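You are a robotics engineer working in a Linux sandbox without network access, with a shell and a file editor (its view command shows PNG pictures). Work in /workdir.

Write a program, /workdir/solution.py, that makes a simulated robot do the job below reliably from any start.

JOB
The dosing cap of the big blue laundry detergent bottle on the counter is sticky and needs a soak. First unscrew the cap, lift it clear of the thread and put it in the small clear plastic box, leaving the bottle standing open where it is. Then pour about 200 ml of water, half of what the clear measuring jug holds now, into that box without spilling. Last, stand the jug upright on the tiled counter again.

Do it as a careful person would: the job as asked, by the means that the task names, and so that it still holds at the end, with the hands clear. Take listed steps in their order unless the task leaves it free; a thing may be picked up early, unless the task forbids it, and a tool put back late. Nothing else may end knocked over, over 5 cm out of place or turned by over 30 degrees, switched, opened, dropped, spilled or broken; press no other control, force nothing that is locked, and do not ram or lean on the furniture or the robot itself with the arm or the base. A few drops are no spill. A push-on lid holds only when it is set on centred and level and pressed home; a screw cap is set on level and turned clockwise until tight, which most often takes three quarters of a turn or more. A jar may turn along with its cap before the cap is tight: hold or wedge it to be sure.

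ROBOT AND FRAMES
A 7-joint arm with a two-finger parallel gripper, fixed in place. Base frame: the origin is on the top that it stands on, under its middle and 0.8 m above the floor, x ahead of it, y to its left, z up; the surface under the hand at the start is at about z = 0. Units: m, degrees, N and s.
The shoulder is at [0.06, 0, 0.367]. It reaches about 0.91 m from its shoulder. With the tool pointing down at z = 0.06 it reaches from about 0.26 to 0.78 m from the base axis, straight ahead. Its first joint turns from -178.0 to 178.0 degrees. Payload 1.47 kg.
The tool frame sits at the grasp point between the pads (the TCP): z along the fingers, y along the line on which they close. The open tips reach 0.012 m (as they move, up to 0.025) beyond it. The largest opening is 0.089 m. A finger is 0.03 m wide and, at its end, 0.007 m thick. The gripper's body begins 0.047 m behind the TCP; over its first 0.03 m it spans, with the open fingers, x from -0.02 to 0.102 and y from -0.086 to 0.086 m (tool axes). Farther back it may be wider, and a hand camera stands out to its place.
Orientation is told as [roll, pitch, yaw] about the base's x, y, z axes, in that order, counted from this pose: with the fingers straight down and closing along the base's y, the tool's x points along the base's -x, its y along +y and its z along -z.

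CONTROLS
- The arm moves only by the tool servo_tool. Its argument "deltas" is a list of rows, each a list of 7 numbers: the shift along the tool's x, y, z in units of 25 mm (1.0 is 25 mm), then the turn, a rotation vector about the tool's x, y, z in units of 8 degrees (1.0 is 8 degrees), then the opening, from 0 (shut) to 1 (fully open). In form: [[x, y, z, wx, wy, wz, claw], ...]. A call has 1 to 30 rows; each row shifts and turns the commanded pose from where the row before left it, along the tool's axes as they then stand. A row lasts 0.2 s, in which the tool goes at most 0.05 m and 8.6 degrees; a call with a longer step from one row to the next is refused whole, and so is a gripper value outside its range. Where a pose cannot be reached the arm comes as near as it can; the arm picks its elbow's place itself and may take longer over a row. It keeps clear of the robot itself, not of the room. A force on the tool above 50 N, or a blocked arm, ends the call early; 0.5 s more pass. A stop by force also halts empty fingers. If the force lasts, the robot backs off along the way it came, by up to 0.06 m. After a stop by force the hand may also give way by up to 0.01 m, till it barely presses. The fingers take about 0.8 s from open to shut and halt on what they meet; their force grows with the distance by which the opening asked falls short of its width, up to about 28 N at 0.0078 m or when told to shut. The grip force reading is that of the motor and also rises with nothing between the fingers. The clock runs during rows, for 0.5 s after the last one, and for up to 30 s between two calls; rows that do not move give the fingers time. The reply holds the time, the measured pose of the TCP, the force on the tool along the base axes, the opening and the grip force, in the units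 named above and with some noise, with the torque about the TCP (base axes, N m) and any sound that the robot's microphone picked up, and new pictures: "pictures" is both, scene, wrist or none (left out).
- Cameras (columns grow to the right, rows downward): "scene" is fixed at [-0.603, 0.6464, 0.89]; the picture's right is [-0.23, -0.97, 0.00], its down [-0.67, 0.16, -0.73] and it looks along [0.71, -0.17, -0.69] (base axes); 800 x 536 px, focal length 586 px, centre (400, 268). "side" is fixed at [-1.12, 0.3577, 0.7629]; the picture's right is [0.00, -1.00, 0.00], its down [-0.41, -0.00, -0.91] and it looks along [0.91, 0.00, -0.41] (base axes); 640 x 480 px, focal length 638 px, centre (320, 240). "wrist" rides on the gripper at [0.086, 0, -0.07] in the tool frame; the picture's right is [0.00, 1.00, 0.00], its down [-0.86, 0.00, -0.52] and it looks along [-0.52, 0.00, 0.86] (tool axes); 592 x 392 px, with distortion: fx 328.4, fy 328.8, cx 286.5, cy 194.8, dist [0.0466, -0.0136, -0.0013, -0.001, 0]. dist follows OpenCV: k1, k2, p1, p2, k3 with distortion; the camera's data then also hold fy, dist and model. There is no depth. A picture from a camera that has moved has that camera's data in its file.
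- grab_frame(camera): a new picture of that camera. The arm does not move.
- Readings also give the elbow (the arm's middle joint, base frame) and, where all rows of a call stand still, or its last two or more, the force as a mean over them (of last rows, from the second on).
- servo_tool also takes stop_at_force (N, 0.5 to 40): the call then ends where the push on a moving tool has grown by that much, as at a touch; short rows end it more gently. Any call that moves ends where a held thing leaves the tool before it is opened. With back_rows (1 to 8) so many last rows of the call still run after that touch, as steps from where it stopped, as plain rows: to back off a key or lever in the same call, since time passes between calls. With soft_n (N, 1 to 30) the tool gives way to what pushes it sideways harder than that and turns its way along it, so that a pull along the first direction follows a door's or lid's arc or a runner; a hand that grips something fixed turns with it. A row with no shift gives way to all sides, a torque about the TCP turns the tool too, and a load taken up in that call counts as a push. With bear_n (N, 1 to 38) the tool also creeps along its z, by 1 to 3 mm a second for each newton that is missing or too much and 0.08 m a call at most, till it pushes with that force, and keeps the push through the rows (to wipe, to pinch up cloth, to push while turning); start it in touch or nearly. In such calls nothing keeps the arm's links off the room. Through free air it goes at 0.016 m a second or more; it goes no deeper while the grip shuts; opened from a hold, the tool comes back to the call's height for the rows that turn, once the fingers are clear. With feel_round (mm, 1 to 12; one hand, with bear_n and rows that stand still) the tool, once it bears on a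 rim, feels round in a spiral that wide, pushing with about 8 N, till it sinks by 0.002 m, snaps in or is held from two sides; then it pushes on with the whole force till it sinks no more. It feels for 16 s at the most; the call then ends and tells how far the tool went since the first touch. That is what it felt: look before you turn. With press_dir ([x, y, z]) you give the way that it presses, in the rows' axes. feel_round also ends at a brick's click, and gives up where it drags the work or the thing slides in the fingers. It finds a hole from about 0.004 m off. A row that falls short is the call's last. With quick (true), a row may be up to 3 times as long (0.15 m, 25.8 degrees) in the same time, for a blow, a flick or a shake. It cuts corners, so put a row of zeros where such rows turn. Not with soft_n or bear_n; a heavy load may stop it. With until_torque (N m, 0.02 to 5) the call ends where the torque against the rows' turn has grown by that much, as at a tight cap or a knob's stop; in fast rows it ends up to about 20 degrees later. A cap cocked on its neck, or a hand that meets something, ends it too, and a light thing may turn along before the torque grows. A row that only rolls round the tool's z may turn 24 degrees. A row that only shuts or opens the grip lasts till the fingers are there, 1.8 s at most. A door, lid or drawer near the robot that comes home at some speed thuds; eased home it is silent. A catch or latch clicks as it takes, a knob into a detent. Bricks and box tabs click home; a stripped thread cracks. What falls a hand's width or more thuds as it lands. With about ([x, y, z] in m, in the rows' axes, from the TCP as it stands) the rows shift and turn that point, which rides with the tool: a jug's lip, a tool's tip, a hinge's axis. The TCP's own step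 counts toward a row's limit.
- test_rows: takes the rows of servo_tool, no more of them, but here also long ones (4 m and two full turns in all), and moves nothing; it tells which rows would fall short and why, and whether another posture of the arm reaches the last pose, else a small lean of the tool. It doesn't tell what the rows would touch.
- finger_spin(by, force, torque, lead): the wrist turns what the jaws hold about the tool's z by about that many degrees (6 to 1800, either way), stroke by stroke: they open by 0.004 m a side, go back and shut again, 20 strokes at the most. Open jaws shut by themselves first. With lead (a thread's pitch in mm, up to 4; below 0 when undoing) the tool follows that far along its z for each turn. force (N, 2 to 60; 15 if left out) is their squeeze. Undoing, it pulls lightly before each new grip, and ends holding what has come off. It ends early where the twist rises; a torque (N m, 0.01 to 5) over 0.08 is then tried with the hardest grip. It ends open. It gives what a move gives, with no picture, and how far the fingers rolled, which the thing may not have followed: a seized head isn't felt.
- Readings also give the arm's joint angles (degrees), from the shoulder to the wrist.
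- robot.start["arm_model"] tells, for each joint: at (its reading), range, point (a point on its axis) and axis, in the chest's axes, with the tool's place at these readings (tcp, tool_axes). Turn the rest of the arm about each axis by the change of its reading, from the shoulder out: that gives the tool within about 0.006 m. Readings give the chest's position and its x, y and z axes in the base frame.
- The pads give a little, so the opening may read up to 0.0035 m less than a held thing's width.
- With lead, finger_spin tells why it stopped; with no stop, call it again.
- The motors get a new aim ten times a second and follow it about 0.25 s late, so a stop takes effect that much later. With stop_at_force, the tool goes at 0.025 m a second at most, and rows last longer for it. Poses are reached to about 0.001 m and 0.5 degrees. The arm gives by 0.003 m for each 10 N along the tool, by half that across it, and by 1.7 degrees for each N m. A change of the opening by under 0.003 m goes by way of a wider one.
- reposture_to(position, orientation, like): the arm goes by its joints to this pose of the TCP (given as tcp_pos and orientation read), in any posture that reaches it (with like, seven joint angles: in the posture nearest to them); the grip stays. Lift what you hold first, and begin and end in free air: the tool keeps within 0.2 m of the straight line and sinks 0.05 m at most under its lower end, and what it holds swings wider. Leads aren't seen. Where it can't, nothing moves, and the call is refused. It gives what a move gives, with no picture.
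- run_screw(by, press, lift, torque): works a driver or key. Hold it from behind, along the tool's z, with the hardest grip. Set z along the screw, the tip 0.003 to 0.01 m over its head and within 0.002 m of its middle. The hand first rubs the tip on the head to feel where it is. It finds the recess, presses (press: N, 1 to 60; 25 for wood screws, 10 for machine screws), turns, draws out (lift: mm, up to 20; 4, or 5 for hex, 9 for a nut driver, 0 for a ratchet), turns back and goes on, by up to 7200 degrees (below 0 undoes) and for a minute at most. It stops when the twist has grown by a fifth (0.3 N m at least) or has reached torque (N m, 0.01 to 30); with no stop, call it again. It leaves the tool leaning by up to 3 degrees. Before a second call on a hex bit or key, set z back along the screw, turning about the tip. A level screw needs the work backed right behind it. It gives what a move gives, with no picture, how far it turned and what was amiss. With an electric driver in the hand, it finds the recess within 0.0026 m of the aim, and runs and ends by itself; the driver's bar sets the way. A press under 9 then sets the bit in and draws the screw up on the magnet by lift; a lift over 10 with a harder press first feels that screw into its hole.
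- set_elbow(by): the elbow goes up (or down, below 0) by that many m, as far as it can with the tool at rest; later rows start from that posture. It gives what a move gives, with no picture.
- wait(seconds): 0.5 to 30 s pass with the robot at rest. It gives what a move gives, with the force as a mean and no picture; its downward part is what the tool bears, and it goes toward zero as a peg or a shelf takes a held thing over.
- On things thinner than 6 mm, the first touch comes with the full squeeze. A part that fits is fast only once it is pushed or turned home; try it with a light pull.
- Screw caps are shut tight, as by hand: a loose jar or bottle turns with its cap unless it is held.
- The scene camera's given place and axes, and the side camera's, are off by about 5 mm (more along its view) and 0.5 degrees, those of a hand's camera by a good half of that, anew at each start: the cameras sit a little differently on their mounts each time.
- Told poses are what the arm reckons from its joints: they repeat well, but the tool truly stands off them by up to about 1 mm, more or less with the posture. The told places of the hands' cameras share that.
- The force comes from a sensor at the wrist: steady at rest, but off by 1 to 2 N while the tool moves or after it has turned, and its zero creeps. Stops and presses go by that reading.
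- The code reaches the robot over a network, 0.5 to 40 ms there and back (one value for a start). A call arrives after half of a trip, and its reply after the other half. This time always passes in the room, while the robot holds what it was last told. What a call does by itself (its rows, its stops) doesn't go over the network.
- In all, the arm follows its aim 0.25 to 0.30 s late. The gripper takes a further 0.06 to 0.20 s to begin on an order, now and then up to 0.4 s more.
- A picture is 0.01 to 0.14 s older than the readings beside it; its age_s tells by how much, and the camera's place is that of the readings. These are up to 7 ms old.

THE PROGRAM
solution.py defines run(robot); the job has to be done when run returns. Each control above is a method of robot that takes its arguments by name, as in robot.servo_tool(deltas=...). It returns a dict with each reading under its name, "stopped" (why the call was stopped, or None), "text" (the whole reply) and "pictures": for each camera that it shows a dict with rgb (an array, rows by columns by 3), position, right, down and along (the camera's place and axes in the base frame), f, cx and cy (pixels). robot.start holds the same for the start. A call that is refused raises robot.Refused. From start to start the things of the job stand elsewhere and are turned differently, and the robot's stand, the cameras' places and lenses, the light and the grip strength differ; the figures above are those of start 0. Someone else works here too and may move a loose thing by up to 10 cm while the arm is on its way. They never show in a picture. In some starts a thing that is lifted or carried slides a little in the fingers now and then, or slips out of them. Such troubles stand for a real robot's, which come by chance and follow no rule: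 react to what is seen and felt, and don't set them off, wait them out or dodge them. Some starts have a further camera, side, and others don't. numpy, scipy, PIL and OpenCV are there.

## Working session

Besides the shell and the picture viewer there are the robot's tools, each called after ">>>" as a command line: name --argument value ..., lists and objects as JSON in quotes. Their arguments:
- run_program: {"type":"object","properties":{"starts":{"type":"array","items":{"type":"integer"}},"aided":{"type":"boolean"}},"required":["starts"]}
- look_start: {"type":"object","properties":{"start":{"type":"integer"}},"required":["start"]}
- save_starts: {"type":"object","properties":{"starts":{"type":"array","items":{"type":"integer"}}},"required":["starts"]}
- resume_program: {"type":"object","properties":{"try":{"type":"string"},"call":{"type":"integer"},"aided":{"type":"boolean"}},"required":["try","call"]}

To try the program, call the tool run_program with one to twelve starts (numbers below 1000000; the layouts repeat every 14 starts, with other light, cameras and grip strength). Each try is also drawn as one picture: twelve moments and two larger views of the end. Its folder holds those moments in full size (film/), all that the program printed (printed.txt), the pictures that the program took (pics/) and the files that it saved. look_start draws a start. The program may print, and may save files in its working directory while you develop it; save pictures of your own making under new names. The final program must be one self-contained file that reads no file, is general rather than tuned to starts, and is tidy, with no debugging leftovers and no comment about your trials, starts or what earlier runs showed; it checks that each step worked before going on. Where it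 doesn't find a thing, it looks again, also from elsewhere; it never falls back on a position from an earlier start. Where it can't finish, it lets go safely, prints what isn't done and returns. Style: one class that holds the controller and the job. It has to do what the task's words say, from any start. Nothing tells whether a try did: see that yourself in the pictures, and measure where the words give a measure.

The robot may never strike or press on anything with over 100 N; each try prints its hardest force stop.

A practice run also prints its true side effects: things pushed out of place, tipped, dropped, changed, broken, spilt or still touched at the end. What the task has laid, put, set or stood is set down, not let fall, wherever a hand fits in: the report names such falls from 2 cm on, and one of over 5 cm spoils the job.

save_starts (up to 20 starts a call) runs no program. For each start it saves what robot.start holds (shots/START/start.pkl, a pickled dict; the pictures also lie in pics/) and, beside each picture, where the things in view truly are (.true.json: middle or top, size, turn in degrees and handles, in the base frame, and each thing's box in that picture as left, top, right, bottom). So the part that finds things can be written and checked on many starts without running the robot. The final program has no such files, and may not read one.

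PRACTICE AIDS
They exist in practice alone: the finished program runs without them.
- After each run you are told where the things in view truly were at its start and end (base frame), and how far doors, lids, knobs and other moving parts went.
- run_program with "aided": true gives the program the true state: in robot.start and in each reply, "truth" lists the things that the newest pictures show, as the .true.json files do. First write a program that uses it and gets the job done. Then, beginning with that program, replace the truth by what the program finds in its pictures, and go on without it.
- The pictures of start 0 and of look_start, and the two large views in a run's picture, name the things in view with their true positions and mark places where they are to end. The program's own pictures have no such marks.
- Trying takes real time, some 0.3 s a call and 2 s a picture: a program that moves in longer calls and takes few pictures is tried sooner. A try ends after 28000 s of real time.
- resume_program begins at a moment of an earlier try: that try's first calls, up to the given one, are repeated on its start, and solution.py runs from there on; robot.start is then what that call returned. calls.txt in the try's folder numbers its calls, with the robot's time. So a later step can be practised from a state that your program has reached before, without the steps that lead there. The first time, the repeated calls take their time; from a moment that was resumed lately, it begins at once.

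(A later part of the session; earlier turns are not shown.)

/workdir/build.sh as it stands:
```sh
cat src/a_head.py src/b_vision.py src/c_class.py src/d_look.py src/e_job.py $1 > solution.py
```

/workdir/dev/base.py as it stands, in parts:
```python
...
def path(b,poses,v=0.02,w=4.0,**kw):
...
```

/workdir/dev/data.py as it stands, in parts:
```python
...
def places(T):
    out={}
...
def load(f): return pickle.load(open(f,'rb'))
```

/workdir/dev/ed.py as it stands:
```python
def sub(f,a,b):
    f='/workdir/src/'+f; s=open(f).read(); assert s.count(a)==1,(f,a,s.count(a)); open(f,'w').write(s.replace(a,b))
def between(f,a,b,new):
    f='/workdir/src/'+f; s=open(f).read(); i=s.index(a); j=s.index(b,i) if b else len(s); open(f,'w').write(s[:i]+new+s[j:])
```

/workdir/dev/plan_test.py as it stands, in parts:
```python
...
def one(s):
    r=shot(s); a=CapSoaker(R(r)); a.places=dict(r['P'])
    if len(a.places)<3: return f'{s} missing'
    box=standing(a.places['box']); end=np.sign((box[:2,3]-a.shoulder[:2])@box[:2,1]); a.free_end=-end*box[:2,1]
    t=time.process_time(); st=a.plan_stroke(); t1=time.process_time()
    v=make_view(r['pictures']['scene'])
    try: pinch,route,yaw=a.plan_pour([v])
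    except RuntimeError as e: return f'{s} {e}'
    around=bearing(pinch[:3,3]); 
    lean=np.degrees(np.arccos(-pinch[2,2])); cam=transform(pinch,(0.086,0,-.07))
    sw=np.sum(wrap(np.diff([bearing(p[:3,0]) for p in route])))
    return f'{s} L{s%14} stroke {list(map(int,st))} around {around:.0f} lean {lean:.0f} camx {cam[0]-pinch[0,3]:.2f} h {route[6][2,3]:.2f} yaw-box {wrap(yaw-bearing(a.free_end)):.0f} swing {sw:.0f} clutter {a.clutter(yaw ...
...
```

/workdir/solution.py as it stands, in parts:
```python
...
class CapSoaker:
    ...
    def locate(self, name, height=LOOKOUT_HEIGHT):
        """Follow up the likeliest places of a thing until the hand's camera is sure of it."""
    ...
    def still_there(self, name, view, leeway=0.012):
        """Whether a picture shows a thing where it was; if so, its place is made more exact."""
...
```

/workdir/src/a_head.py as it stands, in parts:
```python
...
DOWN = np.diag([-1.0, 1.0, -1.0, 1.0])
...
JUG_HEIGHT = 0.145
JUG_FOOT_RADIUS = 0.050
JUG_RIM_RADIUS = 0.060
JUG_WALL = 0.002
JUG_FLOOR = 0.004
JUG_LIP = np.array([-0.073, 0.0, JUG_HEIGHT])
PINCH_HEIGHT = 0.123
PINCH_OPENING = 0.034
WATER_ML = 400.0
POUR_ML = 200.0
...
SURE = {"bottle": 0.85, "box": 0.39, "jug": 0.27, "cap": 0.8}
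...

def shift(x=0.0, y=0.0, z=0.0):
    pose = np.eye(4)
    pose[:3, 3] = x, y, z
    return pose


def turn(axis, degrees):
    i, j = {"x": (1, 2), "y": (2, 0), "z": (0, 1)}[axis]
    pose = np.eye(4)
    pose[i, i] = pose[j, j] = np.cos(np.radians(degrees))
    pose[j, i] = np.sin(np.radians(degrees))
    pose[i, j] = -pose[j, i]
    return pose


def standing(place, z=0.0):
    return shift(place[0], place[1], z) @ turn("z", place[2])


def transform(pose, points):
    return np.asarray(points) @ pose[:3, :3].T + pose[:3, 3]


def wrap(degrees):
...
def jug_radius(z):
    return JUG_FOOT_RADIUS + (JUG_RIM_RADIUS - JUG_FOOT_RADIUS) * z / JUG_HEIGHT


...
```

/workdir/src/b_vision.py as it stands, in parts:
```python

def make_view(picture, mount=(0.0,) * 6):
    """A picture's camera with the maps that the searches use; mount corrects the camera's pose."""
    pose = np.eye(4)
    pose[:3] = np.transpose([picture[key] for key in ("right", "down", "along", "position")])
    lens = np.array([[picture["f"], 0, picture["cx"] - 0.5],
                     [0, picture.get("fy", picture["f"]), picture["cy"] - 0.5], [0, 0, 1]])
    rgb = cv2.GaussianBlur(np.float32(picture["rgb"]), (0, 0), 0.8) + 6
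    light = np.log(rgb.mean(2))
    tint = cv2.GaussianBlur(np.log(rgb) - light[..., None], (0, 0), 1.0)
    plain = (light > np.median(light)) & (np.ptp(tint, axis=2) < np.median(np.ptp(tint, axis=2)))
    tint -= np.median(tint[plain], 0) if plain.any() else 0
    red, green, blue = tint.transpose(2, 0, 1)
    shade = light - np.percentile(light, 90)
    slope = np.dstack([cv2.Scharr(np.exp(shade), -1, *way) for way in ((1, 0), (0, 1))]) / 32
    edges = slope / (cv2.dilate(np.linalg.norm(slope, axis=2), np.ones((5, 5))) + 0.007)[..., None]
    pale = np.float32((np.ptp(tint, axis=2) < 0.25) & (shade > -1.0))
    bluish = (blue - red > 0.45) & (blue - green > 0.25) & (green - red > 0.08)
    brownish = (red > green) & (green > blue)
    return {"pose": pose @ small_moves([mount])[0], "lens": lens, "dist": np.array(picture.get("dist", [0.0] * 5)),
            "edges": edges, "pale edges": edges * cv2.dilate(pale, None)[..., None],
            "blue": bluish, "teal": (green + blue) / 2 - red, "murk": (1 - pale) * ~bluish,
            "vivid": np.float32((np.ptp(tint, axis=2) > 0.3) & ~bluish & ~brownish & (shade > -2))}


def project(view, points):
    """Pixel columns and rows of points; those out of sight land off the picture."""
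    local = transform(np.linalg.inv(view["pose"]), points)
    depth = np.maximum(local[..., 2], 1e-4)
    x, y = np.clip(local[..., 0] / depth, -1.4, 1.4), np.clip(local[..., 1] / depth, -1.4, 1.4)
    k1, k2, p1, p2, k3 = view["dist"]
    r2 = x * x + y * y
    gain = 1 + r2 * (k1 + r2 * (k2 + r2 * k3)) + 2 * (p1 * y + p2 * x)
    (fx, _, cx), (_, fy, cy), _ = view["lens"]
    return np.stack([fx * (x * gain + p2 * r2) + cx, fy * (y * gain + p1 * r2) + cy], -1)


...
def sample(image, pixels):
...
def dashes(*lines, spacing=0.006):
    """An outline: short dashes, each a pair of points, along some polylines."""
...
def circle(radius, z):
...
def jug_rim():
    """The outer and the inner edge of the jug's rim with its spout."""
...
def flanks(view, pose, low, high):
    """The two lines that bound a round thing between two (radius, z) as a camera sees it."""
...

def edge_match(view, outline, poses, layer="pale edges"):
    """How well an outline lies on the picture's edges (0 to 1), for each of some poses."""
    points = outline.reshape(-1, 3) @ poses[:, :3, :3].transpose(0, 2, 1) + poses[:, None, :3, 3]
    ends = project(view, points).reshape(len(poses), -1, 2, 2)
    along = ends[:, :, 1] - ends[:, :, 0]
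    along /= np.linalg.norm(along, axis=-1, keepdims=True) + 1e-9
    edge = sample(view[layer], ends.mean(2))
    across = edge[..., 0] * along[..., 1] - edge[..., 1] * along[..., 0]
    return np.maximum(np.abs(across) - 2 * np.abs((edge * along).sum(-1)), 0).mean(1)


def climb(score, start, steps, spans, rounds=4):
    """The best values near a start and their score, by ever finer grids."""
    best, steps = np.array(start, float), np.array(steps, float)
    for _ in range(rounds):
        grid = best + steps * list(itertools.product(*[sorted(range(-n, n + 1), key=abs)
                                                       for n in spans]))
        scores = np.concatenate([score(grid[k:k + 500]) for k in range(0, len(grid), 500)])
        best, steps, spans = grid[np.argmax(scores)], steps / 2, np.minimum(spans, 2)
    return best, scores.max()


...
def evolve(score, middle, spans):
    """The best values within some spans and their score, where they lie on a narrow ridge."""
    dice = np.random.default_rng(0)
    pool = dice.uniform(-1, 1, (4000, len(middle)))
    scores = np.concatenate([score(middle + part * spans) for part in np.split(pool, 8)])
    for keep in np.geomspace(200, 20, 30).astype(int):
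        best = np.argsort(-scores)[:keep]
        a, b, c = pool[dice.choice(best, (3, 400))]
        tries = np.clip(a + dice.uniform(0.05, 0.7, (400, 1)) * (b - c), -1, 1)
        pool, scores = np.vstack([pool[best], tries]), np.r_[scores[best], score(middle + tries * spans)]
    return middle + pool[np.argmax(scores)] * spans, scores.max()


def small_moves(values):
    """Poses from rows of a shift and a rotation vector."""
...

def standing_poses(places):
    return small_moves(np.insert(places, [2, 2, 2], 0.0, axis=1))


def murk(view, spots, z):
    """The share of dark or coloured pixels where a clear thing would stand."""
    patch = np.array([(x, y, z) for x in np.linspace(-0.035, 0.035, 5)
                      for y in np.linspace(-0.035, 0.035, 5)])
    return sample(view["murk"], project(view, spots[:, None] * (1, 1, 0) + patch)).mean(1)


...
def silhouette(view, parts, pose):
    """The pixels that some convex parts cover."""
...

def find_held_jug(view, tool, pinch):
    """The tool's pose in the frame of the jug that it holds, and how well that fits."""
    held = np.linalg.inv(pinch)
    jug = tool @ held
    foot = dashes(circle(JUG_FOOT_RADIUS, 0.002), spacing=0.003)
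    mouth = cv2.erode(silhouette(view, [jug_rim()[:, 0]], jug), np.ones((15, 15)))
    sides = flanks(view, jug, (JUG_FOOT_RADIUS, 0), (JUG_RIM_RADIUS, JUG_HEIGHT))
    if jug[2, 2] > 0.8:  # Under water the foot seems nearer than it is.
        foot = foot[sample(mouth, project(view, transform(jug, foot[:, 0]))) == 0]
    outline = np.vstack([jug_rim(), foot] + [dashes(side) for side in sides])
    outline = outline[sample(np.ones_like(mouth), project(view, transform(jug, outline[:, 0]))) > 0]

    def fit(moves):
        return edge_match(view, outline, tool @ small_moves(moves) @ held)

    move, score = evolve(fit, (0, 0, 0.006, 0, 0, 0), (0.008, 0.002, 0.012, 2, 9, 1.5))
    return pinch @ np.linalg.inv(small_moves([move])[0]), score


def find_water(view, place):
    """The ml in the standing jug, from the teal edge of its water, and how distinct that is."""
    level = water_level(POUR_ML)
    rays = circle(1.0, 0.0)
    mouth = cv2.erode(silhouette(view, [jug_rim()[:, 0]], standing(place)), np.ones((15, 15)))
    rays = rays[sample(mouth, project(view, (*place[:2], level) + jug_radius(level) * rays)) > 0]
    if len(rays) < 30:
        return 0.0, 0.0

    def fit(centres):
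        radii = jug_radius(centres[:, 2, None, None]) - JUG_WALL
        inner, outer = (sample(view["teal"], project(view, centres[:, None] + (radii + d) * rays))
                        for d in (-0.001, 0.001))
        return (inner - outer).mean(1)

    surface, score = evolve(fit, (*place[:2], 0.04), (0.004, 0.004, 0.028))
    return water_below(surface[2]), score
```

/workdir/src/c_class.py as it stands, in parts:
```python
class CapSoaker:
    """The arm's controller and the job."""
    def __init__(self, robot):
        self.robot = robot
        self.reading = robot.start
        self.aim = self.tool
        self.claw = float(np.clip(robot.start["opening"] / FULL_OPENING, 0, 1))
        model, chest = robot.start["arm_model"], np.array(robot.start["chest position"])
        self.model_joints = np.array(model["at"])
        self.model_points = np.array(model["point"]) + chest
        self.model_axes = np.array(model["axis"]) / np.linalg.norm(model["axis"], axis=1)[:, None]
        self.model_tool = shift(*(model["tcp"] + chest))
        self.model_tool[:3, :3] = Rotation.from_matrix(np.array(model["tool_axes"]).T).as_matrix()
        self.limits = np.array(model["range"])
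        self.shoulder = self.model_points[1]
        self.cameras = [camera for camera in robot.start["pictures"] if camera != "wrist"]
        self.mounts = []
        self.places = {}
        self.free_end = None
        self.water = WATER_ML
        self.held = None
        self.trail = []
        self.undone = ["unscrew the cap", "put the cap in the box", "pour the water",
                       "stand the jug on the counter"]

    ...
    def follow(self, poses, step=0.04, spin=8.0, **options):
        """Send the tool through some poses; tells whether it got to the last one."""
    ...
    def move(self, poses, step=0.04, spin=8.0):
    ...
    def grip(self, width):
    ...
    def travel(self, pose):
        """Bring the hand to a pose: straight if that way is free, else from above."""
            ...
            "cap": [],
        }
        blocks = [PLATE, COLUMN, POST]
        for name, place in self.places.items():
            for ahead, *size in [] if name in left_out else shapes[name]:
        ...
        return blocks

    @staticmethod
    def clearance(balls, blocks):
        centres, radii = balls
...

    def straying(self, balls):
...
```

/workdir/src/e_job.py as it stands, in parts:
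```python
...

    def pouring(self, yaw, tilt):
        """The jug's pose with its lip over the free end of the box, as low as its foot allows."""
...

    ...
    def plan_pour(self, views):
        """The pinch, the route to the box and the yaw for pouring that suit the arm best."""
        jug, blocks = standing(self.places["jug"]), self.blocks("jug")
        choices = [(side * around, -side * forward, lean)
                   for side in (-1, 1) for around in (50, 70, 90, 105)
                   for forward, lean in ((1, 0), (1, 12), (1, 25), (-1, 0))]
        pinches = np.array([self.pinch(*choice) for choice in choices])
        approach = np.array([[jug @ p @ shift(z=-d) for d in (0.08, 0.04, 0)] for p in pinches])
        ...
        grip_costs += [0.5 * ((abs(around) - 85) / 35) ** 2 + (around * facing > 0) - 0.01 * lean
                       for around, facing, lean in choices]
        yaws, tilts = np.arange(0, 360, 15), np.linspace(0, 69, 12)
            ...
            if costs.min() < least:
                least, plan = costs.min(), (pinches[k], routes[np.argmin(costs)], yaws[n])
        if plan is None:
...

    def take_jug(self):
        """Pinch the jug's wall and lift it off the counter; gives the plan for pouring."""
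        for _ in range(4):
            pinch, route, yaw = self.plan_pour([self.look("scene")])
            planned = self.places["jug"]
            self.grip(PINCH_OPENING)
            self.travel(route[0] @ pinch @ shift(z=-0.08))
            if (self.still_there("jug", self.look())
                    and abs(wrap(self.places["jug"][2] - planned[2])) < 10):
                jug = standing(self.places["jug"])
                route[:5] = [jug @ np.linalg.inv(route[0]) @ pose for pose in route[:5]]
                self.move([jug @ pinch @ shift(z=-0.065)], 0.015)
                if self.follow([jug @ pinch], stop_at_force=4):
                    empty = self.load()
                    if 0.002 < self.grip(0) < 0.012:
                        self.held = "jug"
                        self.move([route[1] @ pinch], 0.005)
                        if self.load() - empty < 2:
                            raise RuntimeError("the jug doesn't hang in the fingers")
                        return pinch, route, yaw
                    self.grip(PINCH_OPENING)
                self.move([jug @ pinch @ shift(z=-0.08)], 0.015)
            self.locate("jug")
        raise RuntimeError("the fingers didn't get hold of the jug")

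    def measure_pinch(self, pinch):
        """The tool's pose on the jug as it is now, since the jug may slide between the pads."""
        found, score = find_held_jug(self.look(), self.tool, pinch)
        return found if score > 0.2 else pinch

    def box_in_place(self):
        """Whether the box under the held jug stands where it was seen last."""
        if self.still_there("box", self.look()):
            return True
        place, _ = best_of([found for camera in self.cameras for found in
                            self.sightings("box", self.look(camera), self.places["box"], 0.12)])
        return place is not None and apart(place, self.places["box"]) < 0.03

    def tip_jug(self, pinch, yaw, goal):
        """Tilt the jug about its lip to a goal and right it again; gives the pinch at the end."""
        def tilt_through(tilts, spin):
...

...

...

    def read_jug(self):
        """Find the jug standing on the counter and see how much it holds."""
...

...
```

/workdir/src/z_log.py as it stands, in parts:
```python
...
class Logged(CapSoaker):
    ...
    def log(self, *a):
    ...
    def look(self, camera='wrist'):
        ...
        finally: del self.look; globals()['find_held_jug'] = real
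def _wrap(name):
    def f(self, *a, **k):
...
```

```bash
cd /workdir/dev && python - <<'E'
from ed import *
sub('a_head.py','PINCH_HEIGHT = 0.123\n','PINCH_HEIGHT = 0.113\n')
sub('a_head.py','JUG_WALL = 0.002\n','JUG_TAPER = (JUG_RIM_RADIUS - JUG_FOOT_RADIUS) / JUG_HEIGHT\nJUG_WALL = 0.002\n')
sub('a_head.py','''    return JUG_FOOT_RADIUS + (JUG_RIM_RADIUS - JUG_FOOT_RADIUS) * z / JUG_HEIGHT
''','''    return JUG_FOOT_RADIUS + JUG_TAPER * z


def pinch_poses(holds):
    """The tool's poses in the jug's frame for grips on its wall.

    A hold is the bearing and the height of the pads' middle on the jug, the hand's lean along
    the wall, the pads' give outwards and in roll, and the way that the hand faces (90 or -90).
    """
    around, height, lean, give, roll, facing = np.transpose(holds)
    return (turn("z", around) @ shift(jug_radius(height) - 0.0035 + give, 0, height)
            @ turn("y", np.degrees(JUG_TAPER) + roll) @ turn("z", facing) @ turn("y", lean)
            @ DOWN @ shift(z=-0.01))
''')
between('a_head.py','def shift(','def transform(','''def shift(x=0.0, y=0.0, z=0.0):
    pose = np.tile(np.eye(4), (*np.broadcast(x, y, z).shape, 1, 1))
    pose[..., 0, 3], pose[..., 1, 3], pose[..., 2, 3] = x, y, z
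    return pose


def turn(axis, degrees):
    i, j = {"x": (1, 2), "y": (2, 0), "z": (0, 1)}[axis]
    pose = np.tile(np.eye(4), (*np.shape(degrees), 1, 1))
    pose[..., i, i] = pose[..., j, j] = np.cos(np.radians(degrees))
    pose[..., j, i] = np.sin(np.radians(degrees))
    pose[..., i, j] = -pose[..., j, i]
    return pose


def standing(place, z=0.0):
    x, y, yaw = np.transpose(place)
    return shift(x, y, z) @ turn("z", yaw)


''')
between('b_vision.py','def standing_poses','def murk','')
s=open('../src/b_vision.py').read().replace('standing_poses(','standing('); open('../src/b_vision.py','w').write(s)
between('b_vision.py','def make_view','def project','''def edge_map(image, faintest):
    """An image's slopes, scaled so that weak and strong edges both peak near 1."""
    slope = np.dstack([cv2.Scharr(image, -1, *way) for way in ((1, 0), (0, 1))]) / 32
    peak = cv2.dilate(np.linalg.norm(slope, axis=2), np.ones((5, 5)))
    return slope / (peak + faintest)[..., None]


def make_view(picture, mount=(0.0,) * 6):
    """A picture's camera with the maps that the searches use; mount corrects the camera's pose."""
    pose = np.eye(4)
    pose[:3] = np.transpose([picture[key] for key in ("right", "down", "along", "position")])
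    lens = np.array([[picture["f"], 0, picture["cx"] - 0.5],
                     [0, picture.get("fy", picture["f"]), picture["cy"] - 0.5], [0, 0, 1]])
    rgb = cv2.GaussianBlur(np.float32(picture["rgb"]), (0, 0), 0.8) + 6
    light = np.log(rgb.mean(2))
    tint = cv2.GaussianBlur(np.log(rgb) - light[..., None], (0, 0), 1.0)
    plain = (light > np.median(light)) & (np.ptp(tint, axis=2) < np.median(np.ptp(tint, axis=2)))
    tint -= np.median(tint[plain], 0) if plain.any() else 0
    red, green, blue = tint.transpose(2, 0, 1)
    shade, colour = light - np.percentile(light, 90), np.ptp(tint, axis=2)
    edges, teal = edge_map(np.exp(shade), 0.007), (green + blue) / 2 - red
    pale = np.float32((colour < 0.25) & (shade > -1.0))
    bluish = (blue - red > 0.45) & (blue - green > 0.25) & (green - red > 0.08)
    brownish = (red > green) & (green > blue)
    return {"pose": pose @ small_moves([mount])[0], "lens": lens,
            "dist": np.array(picture.get("dist", [0.0] * 5)),
            "edges": edges, "pale edges": edges * cv2.dilate(pale, None)[..., None],
            "teal": teal, "teal edges": edge_map(teal, 0.006),
            "blue": bluish, "murk": (1 - pale) * ~bluish,
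            "vivid": np.float32((colour > 0.3) & ~bluish & ~brownish & (shade > -2))}


''')
between('b_vision.py','def edge_match','def climb','''def crossings(view, ends, layer):
    """The picture's slope across and along some dashes."""
    pixels = project(view, ends)
    along = pixels[..., 1, :] - pixels[..., 0, :]
    along /= np.linalg.norm(along, axis=-1, keepdims=True) + 1e-9
    edge = sample(view[layer], pixels.mean(-2))
    return edge[..., 0] * along[..., 1] - edge[..., 1] * along[..., 0], (edge * along).sum(-1)


def edge_match(view, outline, poses, layer="pale edges"):
    """How well an outline lies on the picture's edges (0 to 1), for each of some poses."""
    points = outline.reshape(-1, 3) @ poses[:, :3, :3].transpose(0, 2, 1) + poses[:, None, :3, 3]
    across, along = crossings(view, points.reshape(len(poses), -1, 2, 3), layer)
    return np.maximum(np.abs(across) - 2 * np.abs(along), 0).mean(1)


def shore_match(view, poses, levels):
    """How well the water's edge fits, for poses of the jug and water levels on its axis."""
    rays, up, foot = circle(1.0, 0.0), poses[:, 2, :3], JUG_FOOT_RADIUS - JUG_WALL
    slope = up @ rays.T
    z = (up[:, 2:] * levels[:, None] - foot * slope) / (up[:, 2:] + JUG_TAPER * slope)
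    shore = foot * rays + z[..., None] * (JUG_TAPER * rays + (0, 0, 1))
    shore = shore @ poses[:, :3, :3].transpose(0, 2, 1) + poses[:, None, :3, 3]
    across, along = crossings(view, np.stack([shore[:, :-1], shore[:, 1:]], 2), "teal edges")
    on_wall = (z[:, 1:] > 2 * JUG_FLOOR) & (z[:, 1:] < 0.8 * JUG_HEIGHT)
    return (np.maximum(across - np.abs(along), 0) * on_wall).mean(1)


''')
sub('b_vision.py','''    pool = dice.uniform(-1, 1, (4000, len(middle)))
''','''    pool = dice.uniform(-1, 1, (4000, len(middle)))
    pool[:1500, :3] *= 0.2
''')
between('b_vision.py','def find_held_jug','def find_water','''def in_mouth(view, jug, points):
    """Which points of the jug are seen through its mouth."""
    mouth = cv2.erode(silhouette(view, [jug_rim()[:, 0]], jug), np.ones((15, 15)))
    return sample(mouth, project(view, transform(jug, points))) > 0


def find_held_jug(view, tool, hold):
    """The hold on the jug as it is now, and how well that fits."""
    hold = np.r_[hold[:3], 0, 0, np.copysign(90, hold[5])]
    spans = np.array([12, 0.014, 9, 0.0025, 2, 2, 0.027])
    jug = tool @ np.linalg.inv(pinch_poses(hold))
    foot = dashes(circle(JUG_FOOT_RADIUS, 0.002), spacing=0.003)
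    foot = foot[~in_mouth(view, jug, foot[:, 0])]  # Under water it isn't where it seems to be.
    sides = flanks(view, jug, (JUG_FOOT_RADIUS, 0), (JUG_RIM_RADIUS, JUG_HEIGHT))
    outline = np.vstack([jug_rim(), foot] + [dashes(side) for side in sides])
    seen = sample(np.ones_like(view["teal"]), project(view, transform(jug, outline[:, 0]))) > 0

    def fit(tries):
        poses = tool @ np.linalg.inv(pinch_poses(tries[:, :6]))
        return (edge_match(view, outline[seen], poses) + 0.3 * shore_match(view, poses, tries[:, 6])
                - 0.03 * np.abs((tries[:, :3] - hold[:3]) / spans[:3]).sum(1))

    best, score = evolve(fit, np.r_[hold, 0.033], spans)
    return best[:6], score


''')
sub('b_vision.py','''    mouth = cv2.erode(silhouette(view, [jug_rim()[:, 0]], standing(place)), np.ones((15, 15)))
    rays = rays[sample(mouth, project(view, (*place[:2], level) + jug_radius(level) * rays)) > 0]
''','''    rays = rays[in_mouth(view, standing(place), circle(jug_radius(level), level))]
''')
sub('c_class.py','        self.held = None\n        self.trail = []','        self.held = None\n        self.hold = None\n        self.trail = []')
between('e_job.py','    @staticmethod\n    def pinch(','    def pouring(','''    def carry(self, poses, step, spin=8.0):
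        """Take the held jug through some poses."""
        self.move([pose @ pinch_poses(self.hold) for pose in poses], step, spin)

''')
sub('e_job.py','"""The pinch, the route','"""The hold, the route')
sub('e_job.py','''        choices = [(side * around, -side * forward, lean)
                   for side in (-1, 1) for around in (50, 70, 90, 105)
                   for forward, lean in ((1, 0), (1, 12), (1, 25), (-1, 0))]
        pinches = np.array([self.pinch(*choice) for choice in choices])''','''        holds = [(side * around, PINCH_HEIGHT, lean, 0, 0, side * facing)
                 for side in (-1, 1) for around in (52, 72, 92, 107)
                 for facing, lean in ((-90, 0), (-90, 12), (-90, 25), (90, 0))]
        pinches = pinch_poses(holds)''')
sub('e_job.py','for around, facing, lean in choices]','for around, _, lean, _, _, facing in holds]')
sub('e_job.py','(pinches[k], routes[np.argmin(costs)], yaws[n])','(holds[k], routes[np.argmin(costs)], yaws[n])')
between('e_job.py','    def take_jug','    def box_in_place','''    def take_jug(self):
        """Pinch the jug's wall and lift it off the counter; gives its route and pouring yaw."""
        for _ in range(4):
            self.hold, route, yaw = self.plan_pour([self.look("scene")])
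            pinch, planned = pinch_poses(self.hold), self.places["jug"]
            self.grip(PINCH_OPENING)
            self.travel(route[0] @ pinch @ shift(z=-0.08))
            if (self.still_there("jug", self.look())
                    and abs(wrap(self.places["jug"][2] - planned[2])) < 10):
                jug = standing(self.places["jug"])
                route[:5] = [jug @ np.linalg.inv(route[0]) @ pose for pose in route[:5]]
                self.move([jug @ pinch @ shift(z=-0.065)], 0.015)
                if self.follow([jug @ pinch], stop_at_force=4) and self.lift_jug(jug):
                    return route, yaw
                self.grip(PINCH_OPENING)
                self.move([jug @ pinch @ shift(z=-0.08)], 0.015)
            self.locate("jug")
        raise RuntimeError("the fingers didn't get hold of the jug")

    def lift_jug(self, jug):
        """Shut the fingers and lift a little; tells whether the jug came along."""
        empty = self.load()
        if not 0.002 < self.grip(0) < 0.012:
            return False
        self.held = "jug"
        self.carry([shift(z=0.025) @ jug], 0.005)
        if self.load() - empty > 2 or self.measure_hold():
            return True
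        self.lower_jug(jug)
        return False

    def lower_jug(self, jug):
        if self.follow([shift(z=-0.02) @ jug @ pinch_poses(self.hold)], 0.003, stop_at_force=4):
            raise RuntimeError("the jug didn't meet the counter")

    def measure_hold(self):
        """See how the jug sits between the pads, where it may slide; tells whether it is seen."""
        hold, score = find_held_jug(self.look(), self.tool, self.hold)
        if score > SURE["jug"]:
            self.hold = hold
        return score > SURE["jug"]

''')
between('e_job.py','    def tip_jug','    def read_jug','''    def tip_jug(self, yaw, goal):
        """Tilt the jug about its lip to a goal and right it again."""
        def tilt_through(tilts, spin):
            self.carry([self.pouring(yaw, tilt) for tilt in tilts], 0.01, spin)

        tilt_through(range(3, 43, 3), 3)
        self.measure_hold()
        tilt_through([46, 50], 1.5)
        before, tilt = self.load(), 50
        for aim in (goal - 3, goal, goal, goal):
            tilt_through(np.linspace(tilt, aim, 4)[1:], 0.4)
            poured = (before - self.load(3 if aim < goal else 5)) / 0.00981
            self.measure_hold()
            tilt = np.degrees(np.arccos((self.tool @ np.linalg.inv(pinch_poses(self.hold)))[2, 2]))
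            if tilt > goal - 0.7 or poured > POUR_ML + 30:
                break
        self.water = WATER_ML - POUR_ML
        tilt_through([58, 54, 50, 45], 3)
        self.measure_hold()
        tilt_through(range(42, -1, -3), 3)

    def pour_once(self, goal):
        route, yaw = self.take_jug()
        self.carry([route[4]], 0.006)
        self.carry(route[5:], 0.02, 5)
        self.measure_hold()
        if self.box_in_place():
            self.tip_jug(yaw, goal)
        self.carry(route[:3:-1], 0.02, 5)
        self.carry([shift(z=0.035) @ route[0]], 0.01)
        self.measure_hold()
        self.carry([shift(z=0.015) @ route[0]], 0.005, 2)
        self.lower_jug(route[0])
        self.grip(PINCH_OPENING)
        self.move([self.tool @ shift(z=-0.08)], 0.02)

''')
between('z_log.py','    def measure_pinch','def _wrap','''    def measure_hold(self):
        real = find_held_jug
        def f(v, tool, hold):
            found, score = real(v, tool, hold)
            self.log('PINCH', score, tuple(found * (1, 1000, 1, 1000, 1, 1)), 'tilt', np.degrees(np.arccos((tool @ np.linalg.inv(pinch_poses(found)))[2, 2])))
            pickle.dump((pinch_poses(hold), pinch_poses(found)), open(f'{self.n:02d}.pinch', 'wb'))
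            return found, score
        globals()['find_held_jug'] = f
        try: return CapSoaker.measure_hold(self)
        finally: globals()['find_held_jug'] = real
''')
E
cd ..; sh build.sh src/z_log.py; cd dev; sed -i 's/try: pinch,route,yaw=a.plan_pour(\[v\])/try: hold,route,yaw=a.plan_pour([v]); pinch=pinch_poses(hold)/' plan_test.py; OMP_NUM_THREADS=1 python plan_test.py; python t_water.py | head -4
python - <<'E'
from data import *
sys.path.insert(0,'/workdir')
from solution import *
d=load('../runs/020_start3/26_wrist.pkl'); print(find_held_jug(make_view(d['pic'],d['mount']),d['tool'],(94,.114,25,0,0,-90)))
for n in (20,21,23): d=load(f'../runs/020_start3/{n}_wrist.pkl'); print(find_held_jug(make_view(d['pic'],d['mount']),d['tool'],(94,.114,25,0,0,-90))[1])
E
```

```text
0 L0 stroke [20, -39, 39] around 88 lean 25 camx -0.05 h 0.11 yaw-box -12 swing -102 clutter 0.00 t 0.5 3.1
1 L1 stroke [0, -105, 105] around -88 lean 25 camx -0.05 h 0.11 yaw-box -57 swing 15 clutter 0.00 t 0.3 1.7
2 L2 stroke [60, -33, 33] around 88 lean 25 camx -0.05 h 0.11 yaw-box -12 swing -179 clutter 0.00 t 0.5 3.4
3 L3 stroke [0, -105, 105] around 88 lean 25 camx -0.05 h 0.11 yaw-box 33 swing 42 clutter 0.00 t 0.3 2.0
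4 L4 stroke [0, -105, 105] around 90 lean 13 camx -0.07 h 0.11 yaw-box -42 swing -138 clutter 0.00 t 0.3 2.4
5 L5 stroke [0, -105, 105] around 92 lean 4 camx -0.09 h 0.14 yaw-box 108 swing 192 clutter 0.00 t 0.2 1.9
6 L6 stroke [0, -105, 105] around -88 lean 25 camx -0.05 h 0.11 yaw-box -117 swing 43 clutter 0.00 t 0.2 1.6
7 L7 stroke [0, -105, 105] around 70 lean 13 camx -0.06 h 0.11 yaw-box 93 swing -64 clutter 0.00 t 0.2 1.3
8 L8 stroke [0, -105, 105] around 68 lean 25 camx -0.04 h 0.11 yaw-box 63 swing 80 clutter 0.00 t 0.2 1.9
9 L9 stroke [0, -105, 105] around 88 lean 25 camx -0.05 h 0.11 yaw-box 48 swing 42 clutter 0.00 t 0.1 1.5
10 L10 stroke [20, -60, 60] around 68 lean 25 camx -0.04 h 0.33 yaw-box -12 swing -231 clutter 0.00 t 0.5 5.9
11 L11 stroke [0, -105, 105] around 103 lean 25 camx -0.05 h 0.11 yaw-box 78 swing 9 clutter 0.00 t 0.2 1.9
12 L12 stroke [0, -105, 105] around 50 lean 13 camx -0.05 h 0.11 yaw-box 18 swing -61 clutter 0.00 t 0.1 1.0
13 L13 stroke [0, -105, 105] around -52 lean 4 camx 0.07 h 0.11 yaw-box 48 swing -9 clutter 0.00 t 0.1 1.4
012_start0  [11deg 398 0.045]  [11deg 398 0.045]  [11deg 215 0.050]
012_start1  [19deg 400 0.034]  [19deg 391 0.036]  [18deg 256 0.040]
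012_start11  [20deg 409 0.016]  [20deg 423 0.016]  [19deg 216 0.021]
012_start12  [12deg 392 0.043]  [12deg 392 0.043]  [12deg 217 0.050]
(array([ 1.00288062e+02,  1.19644281e-01,  2.18690833e+01, -1.80533413e-03,
       -5.90984971e-01, -8.82642580e+01]), np.float64(0.454058362895068))
0.08778074970050741
0.079132709922099
0.1597028870616202
```

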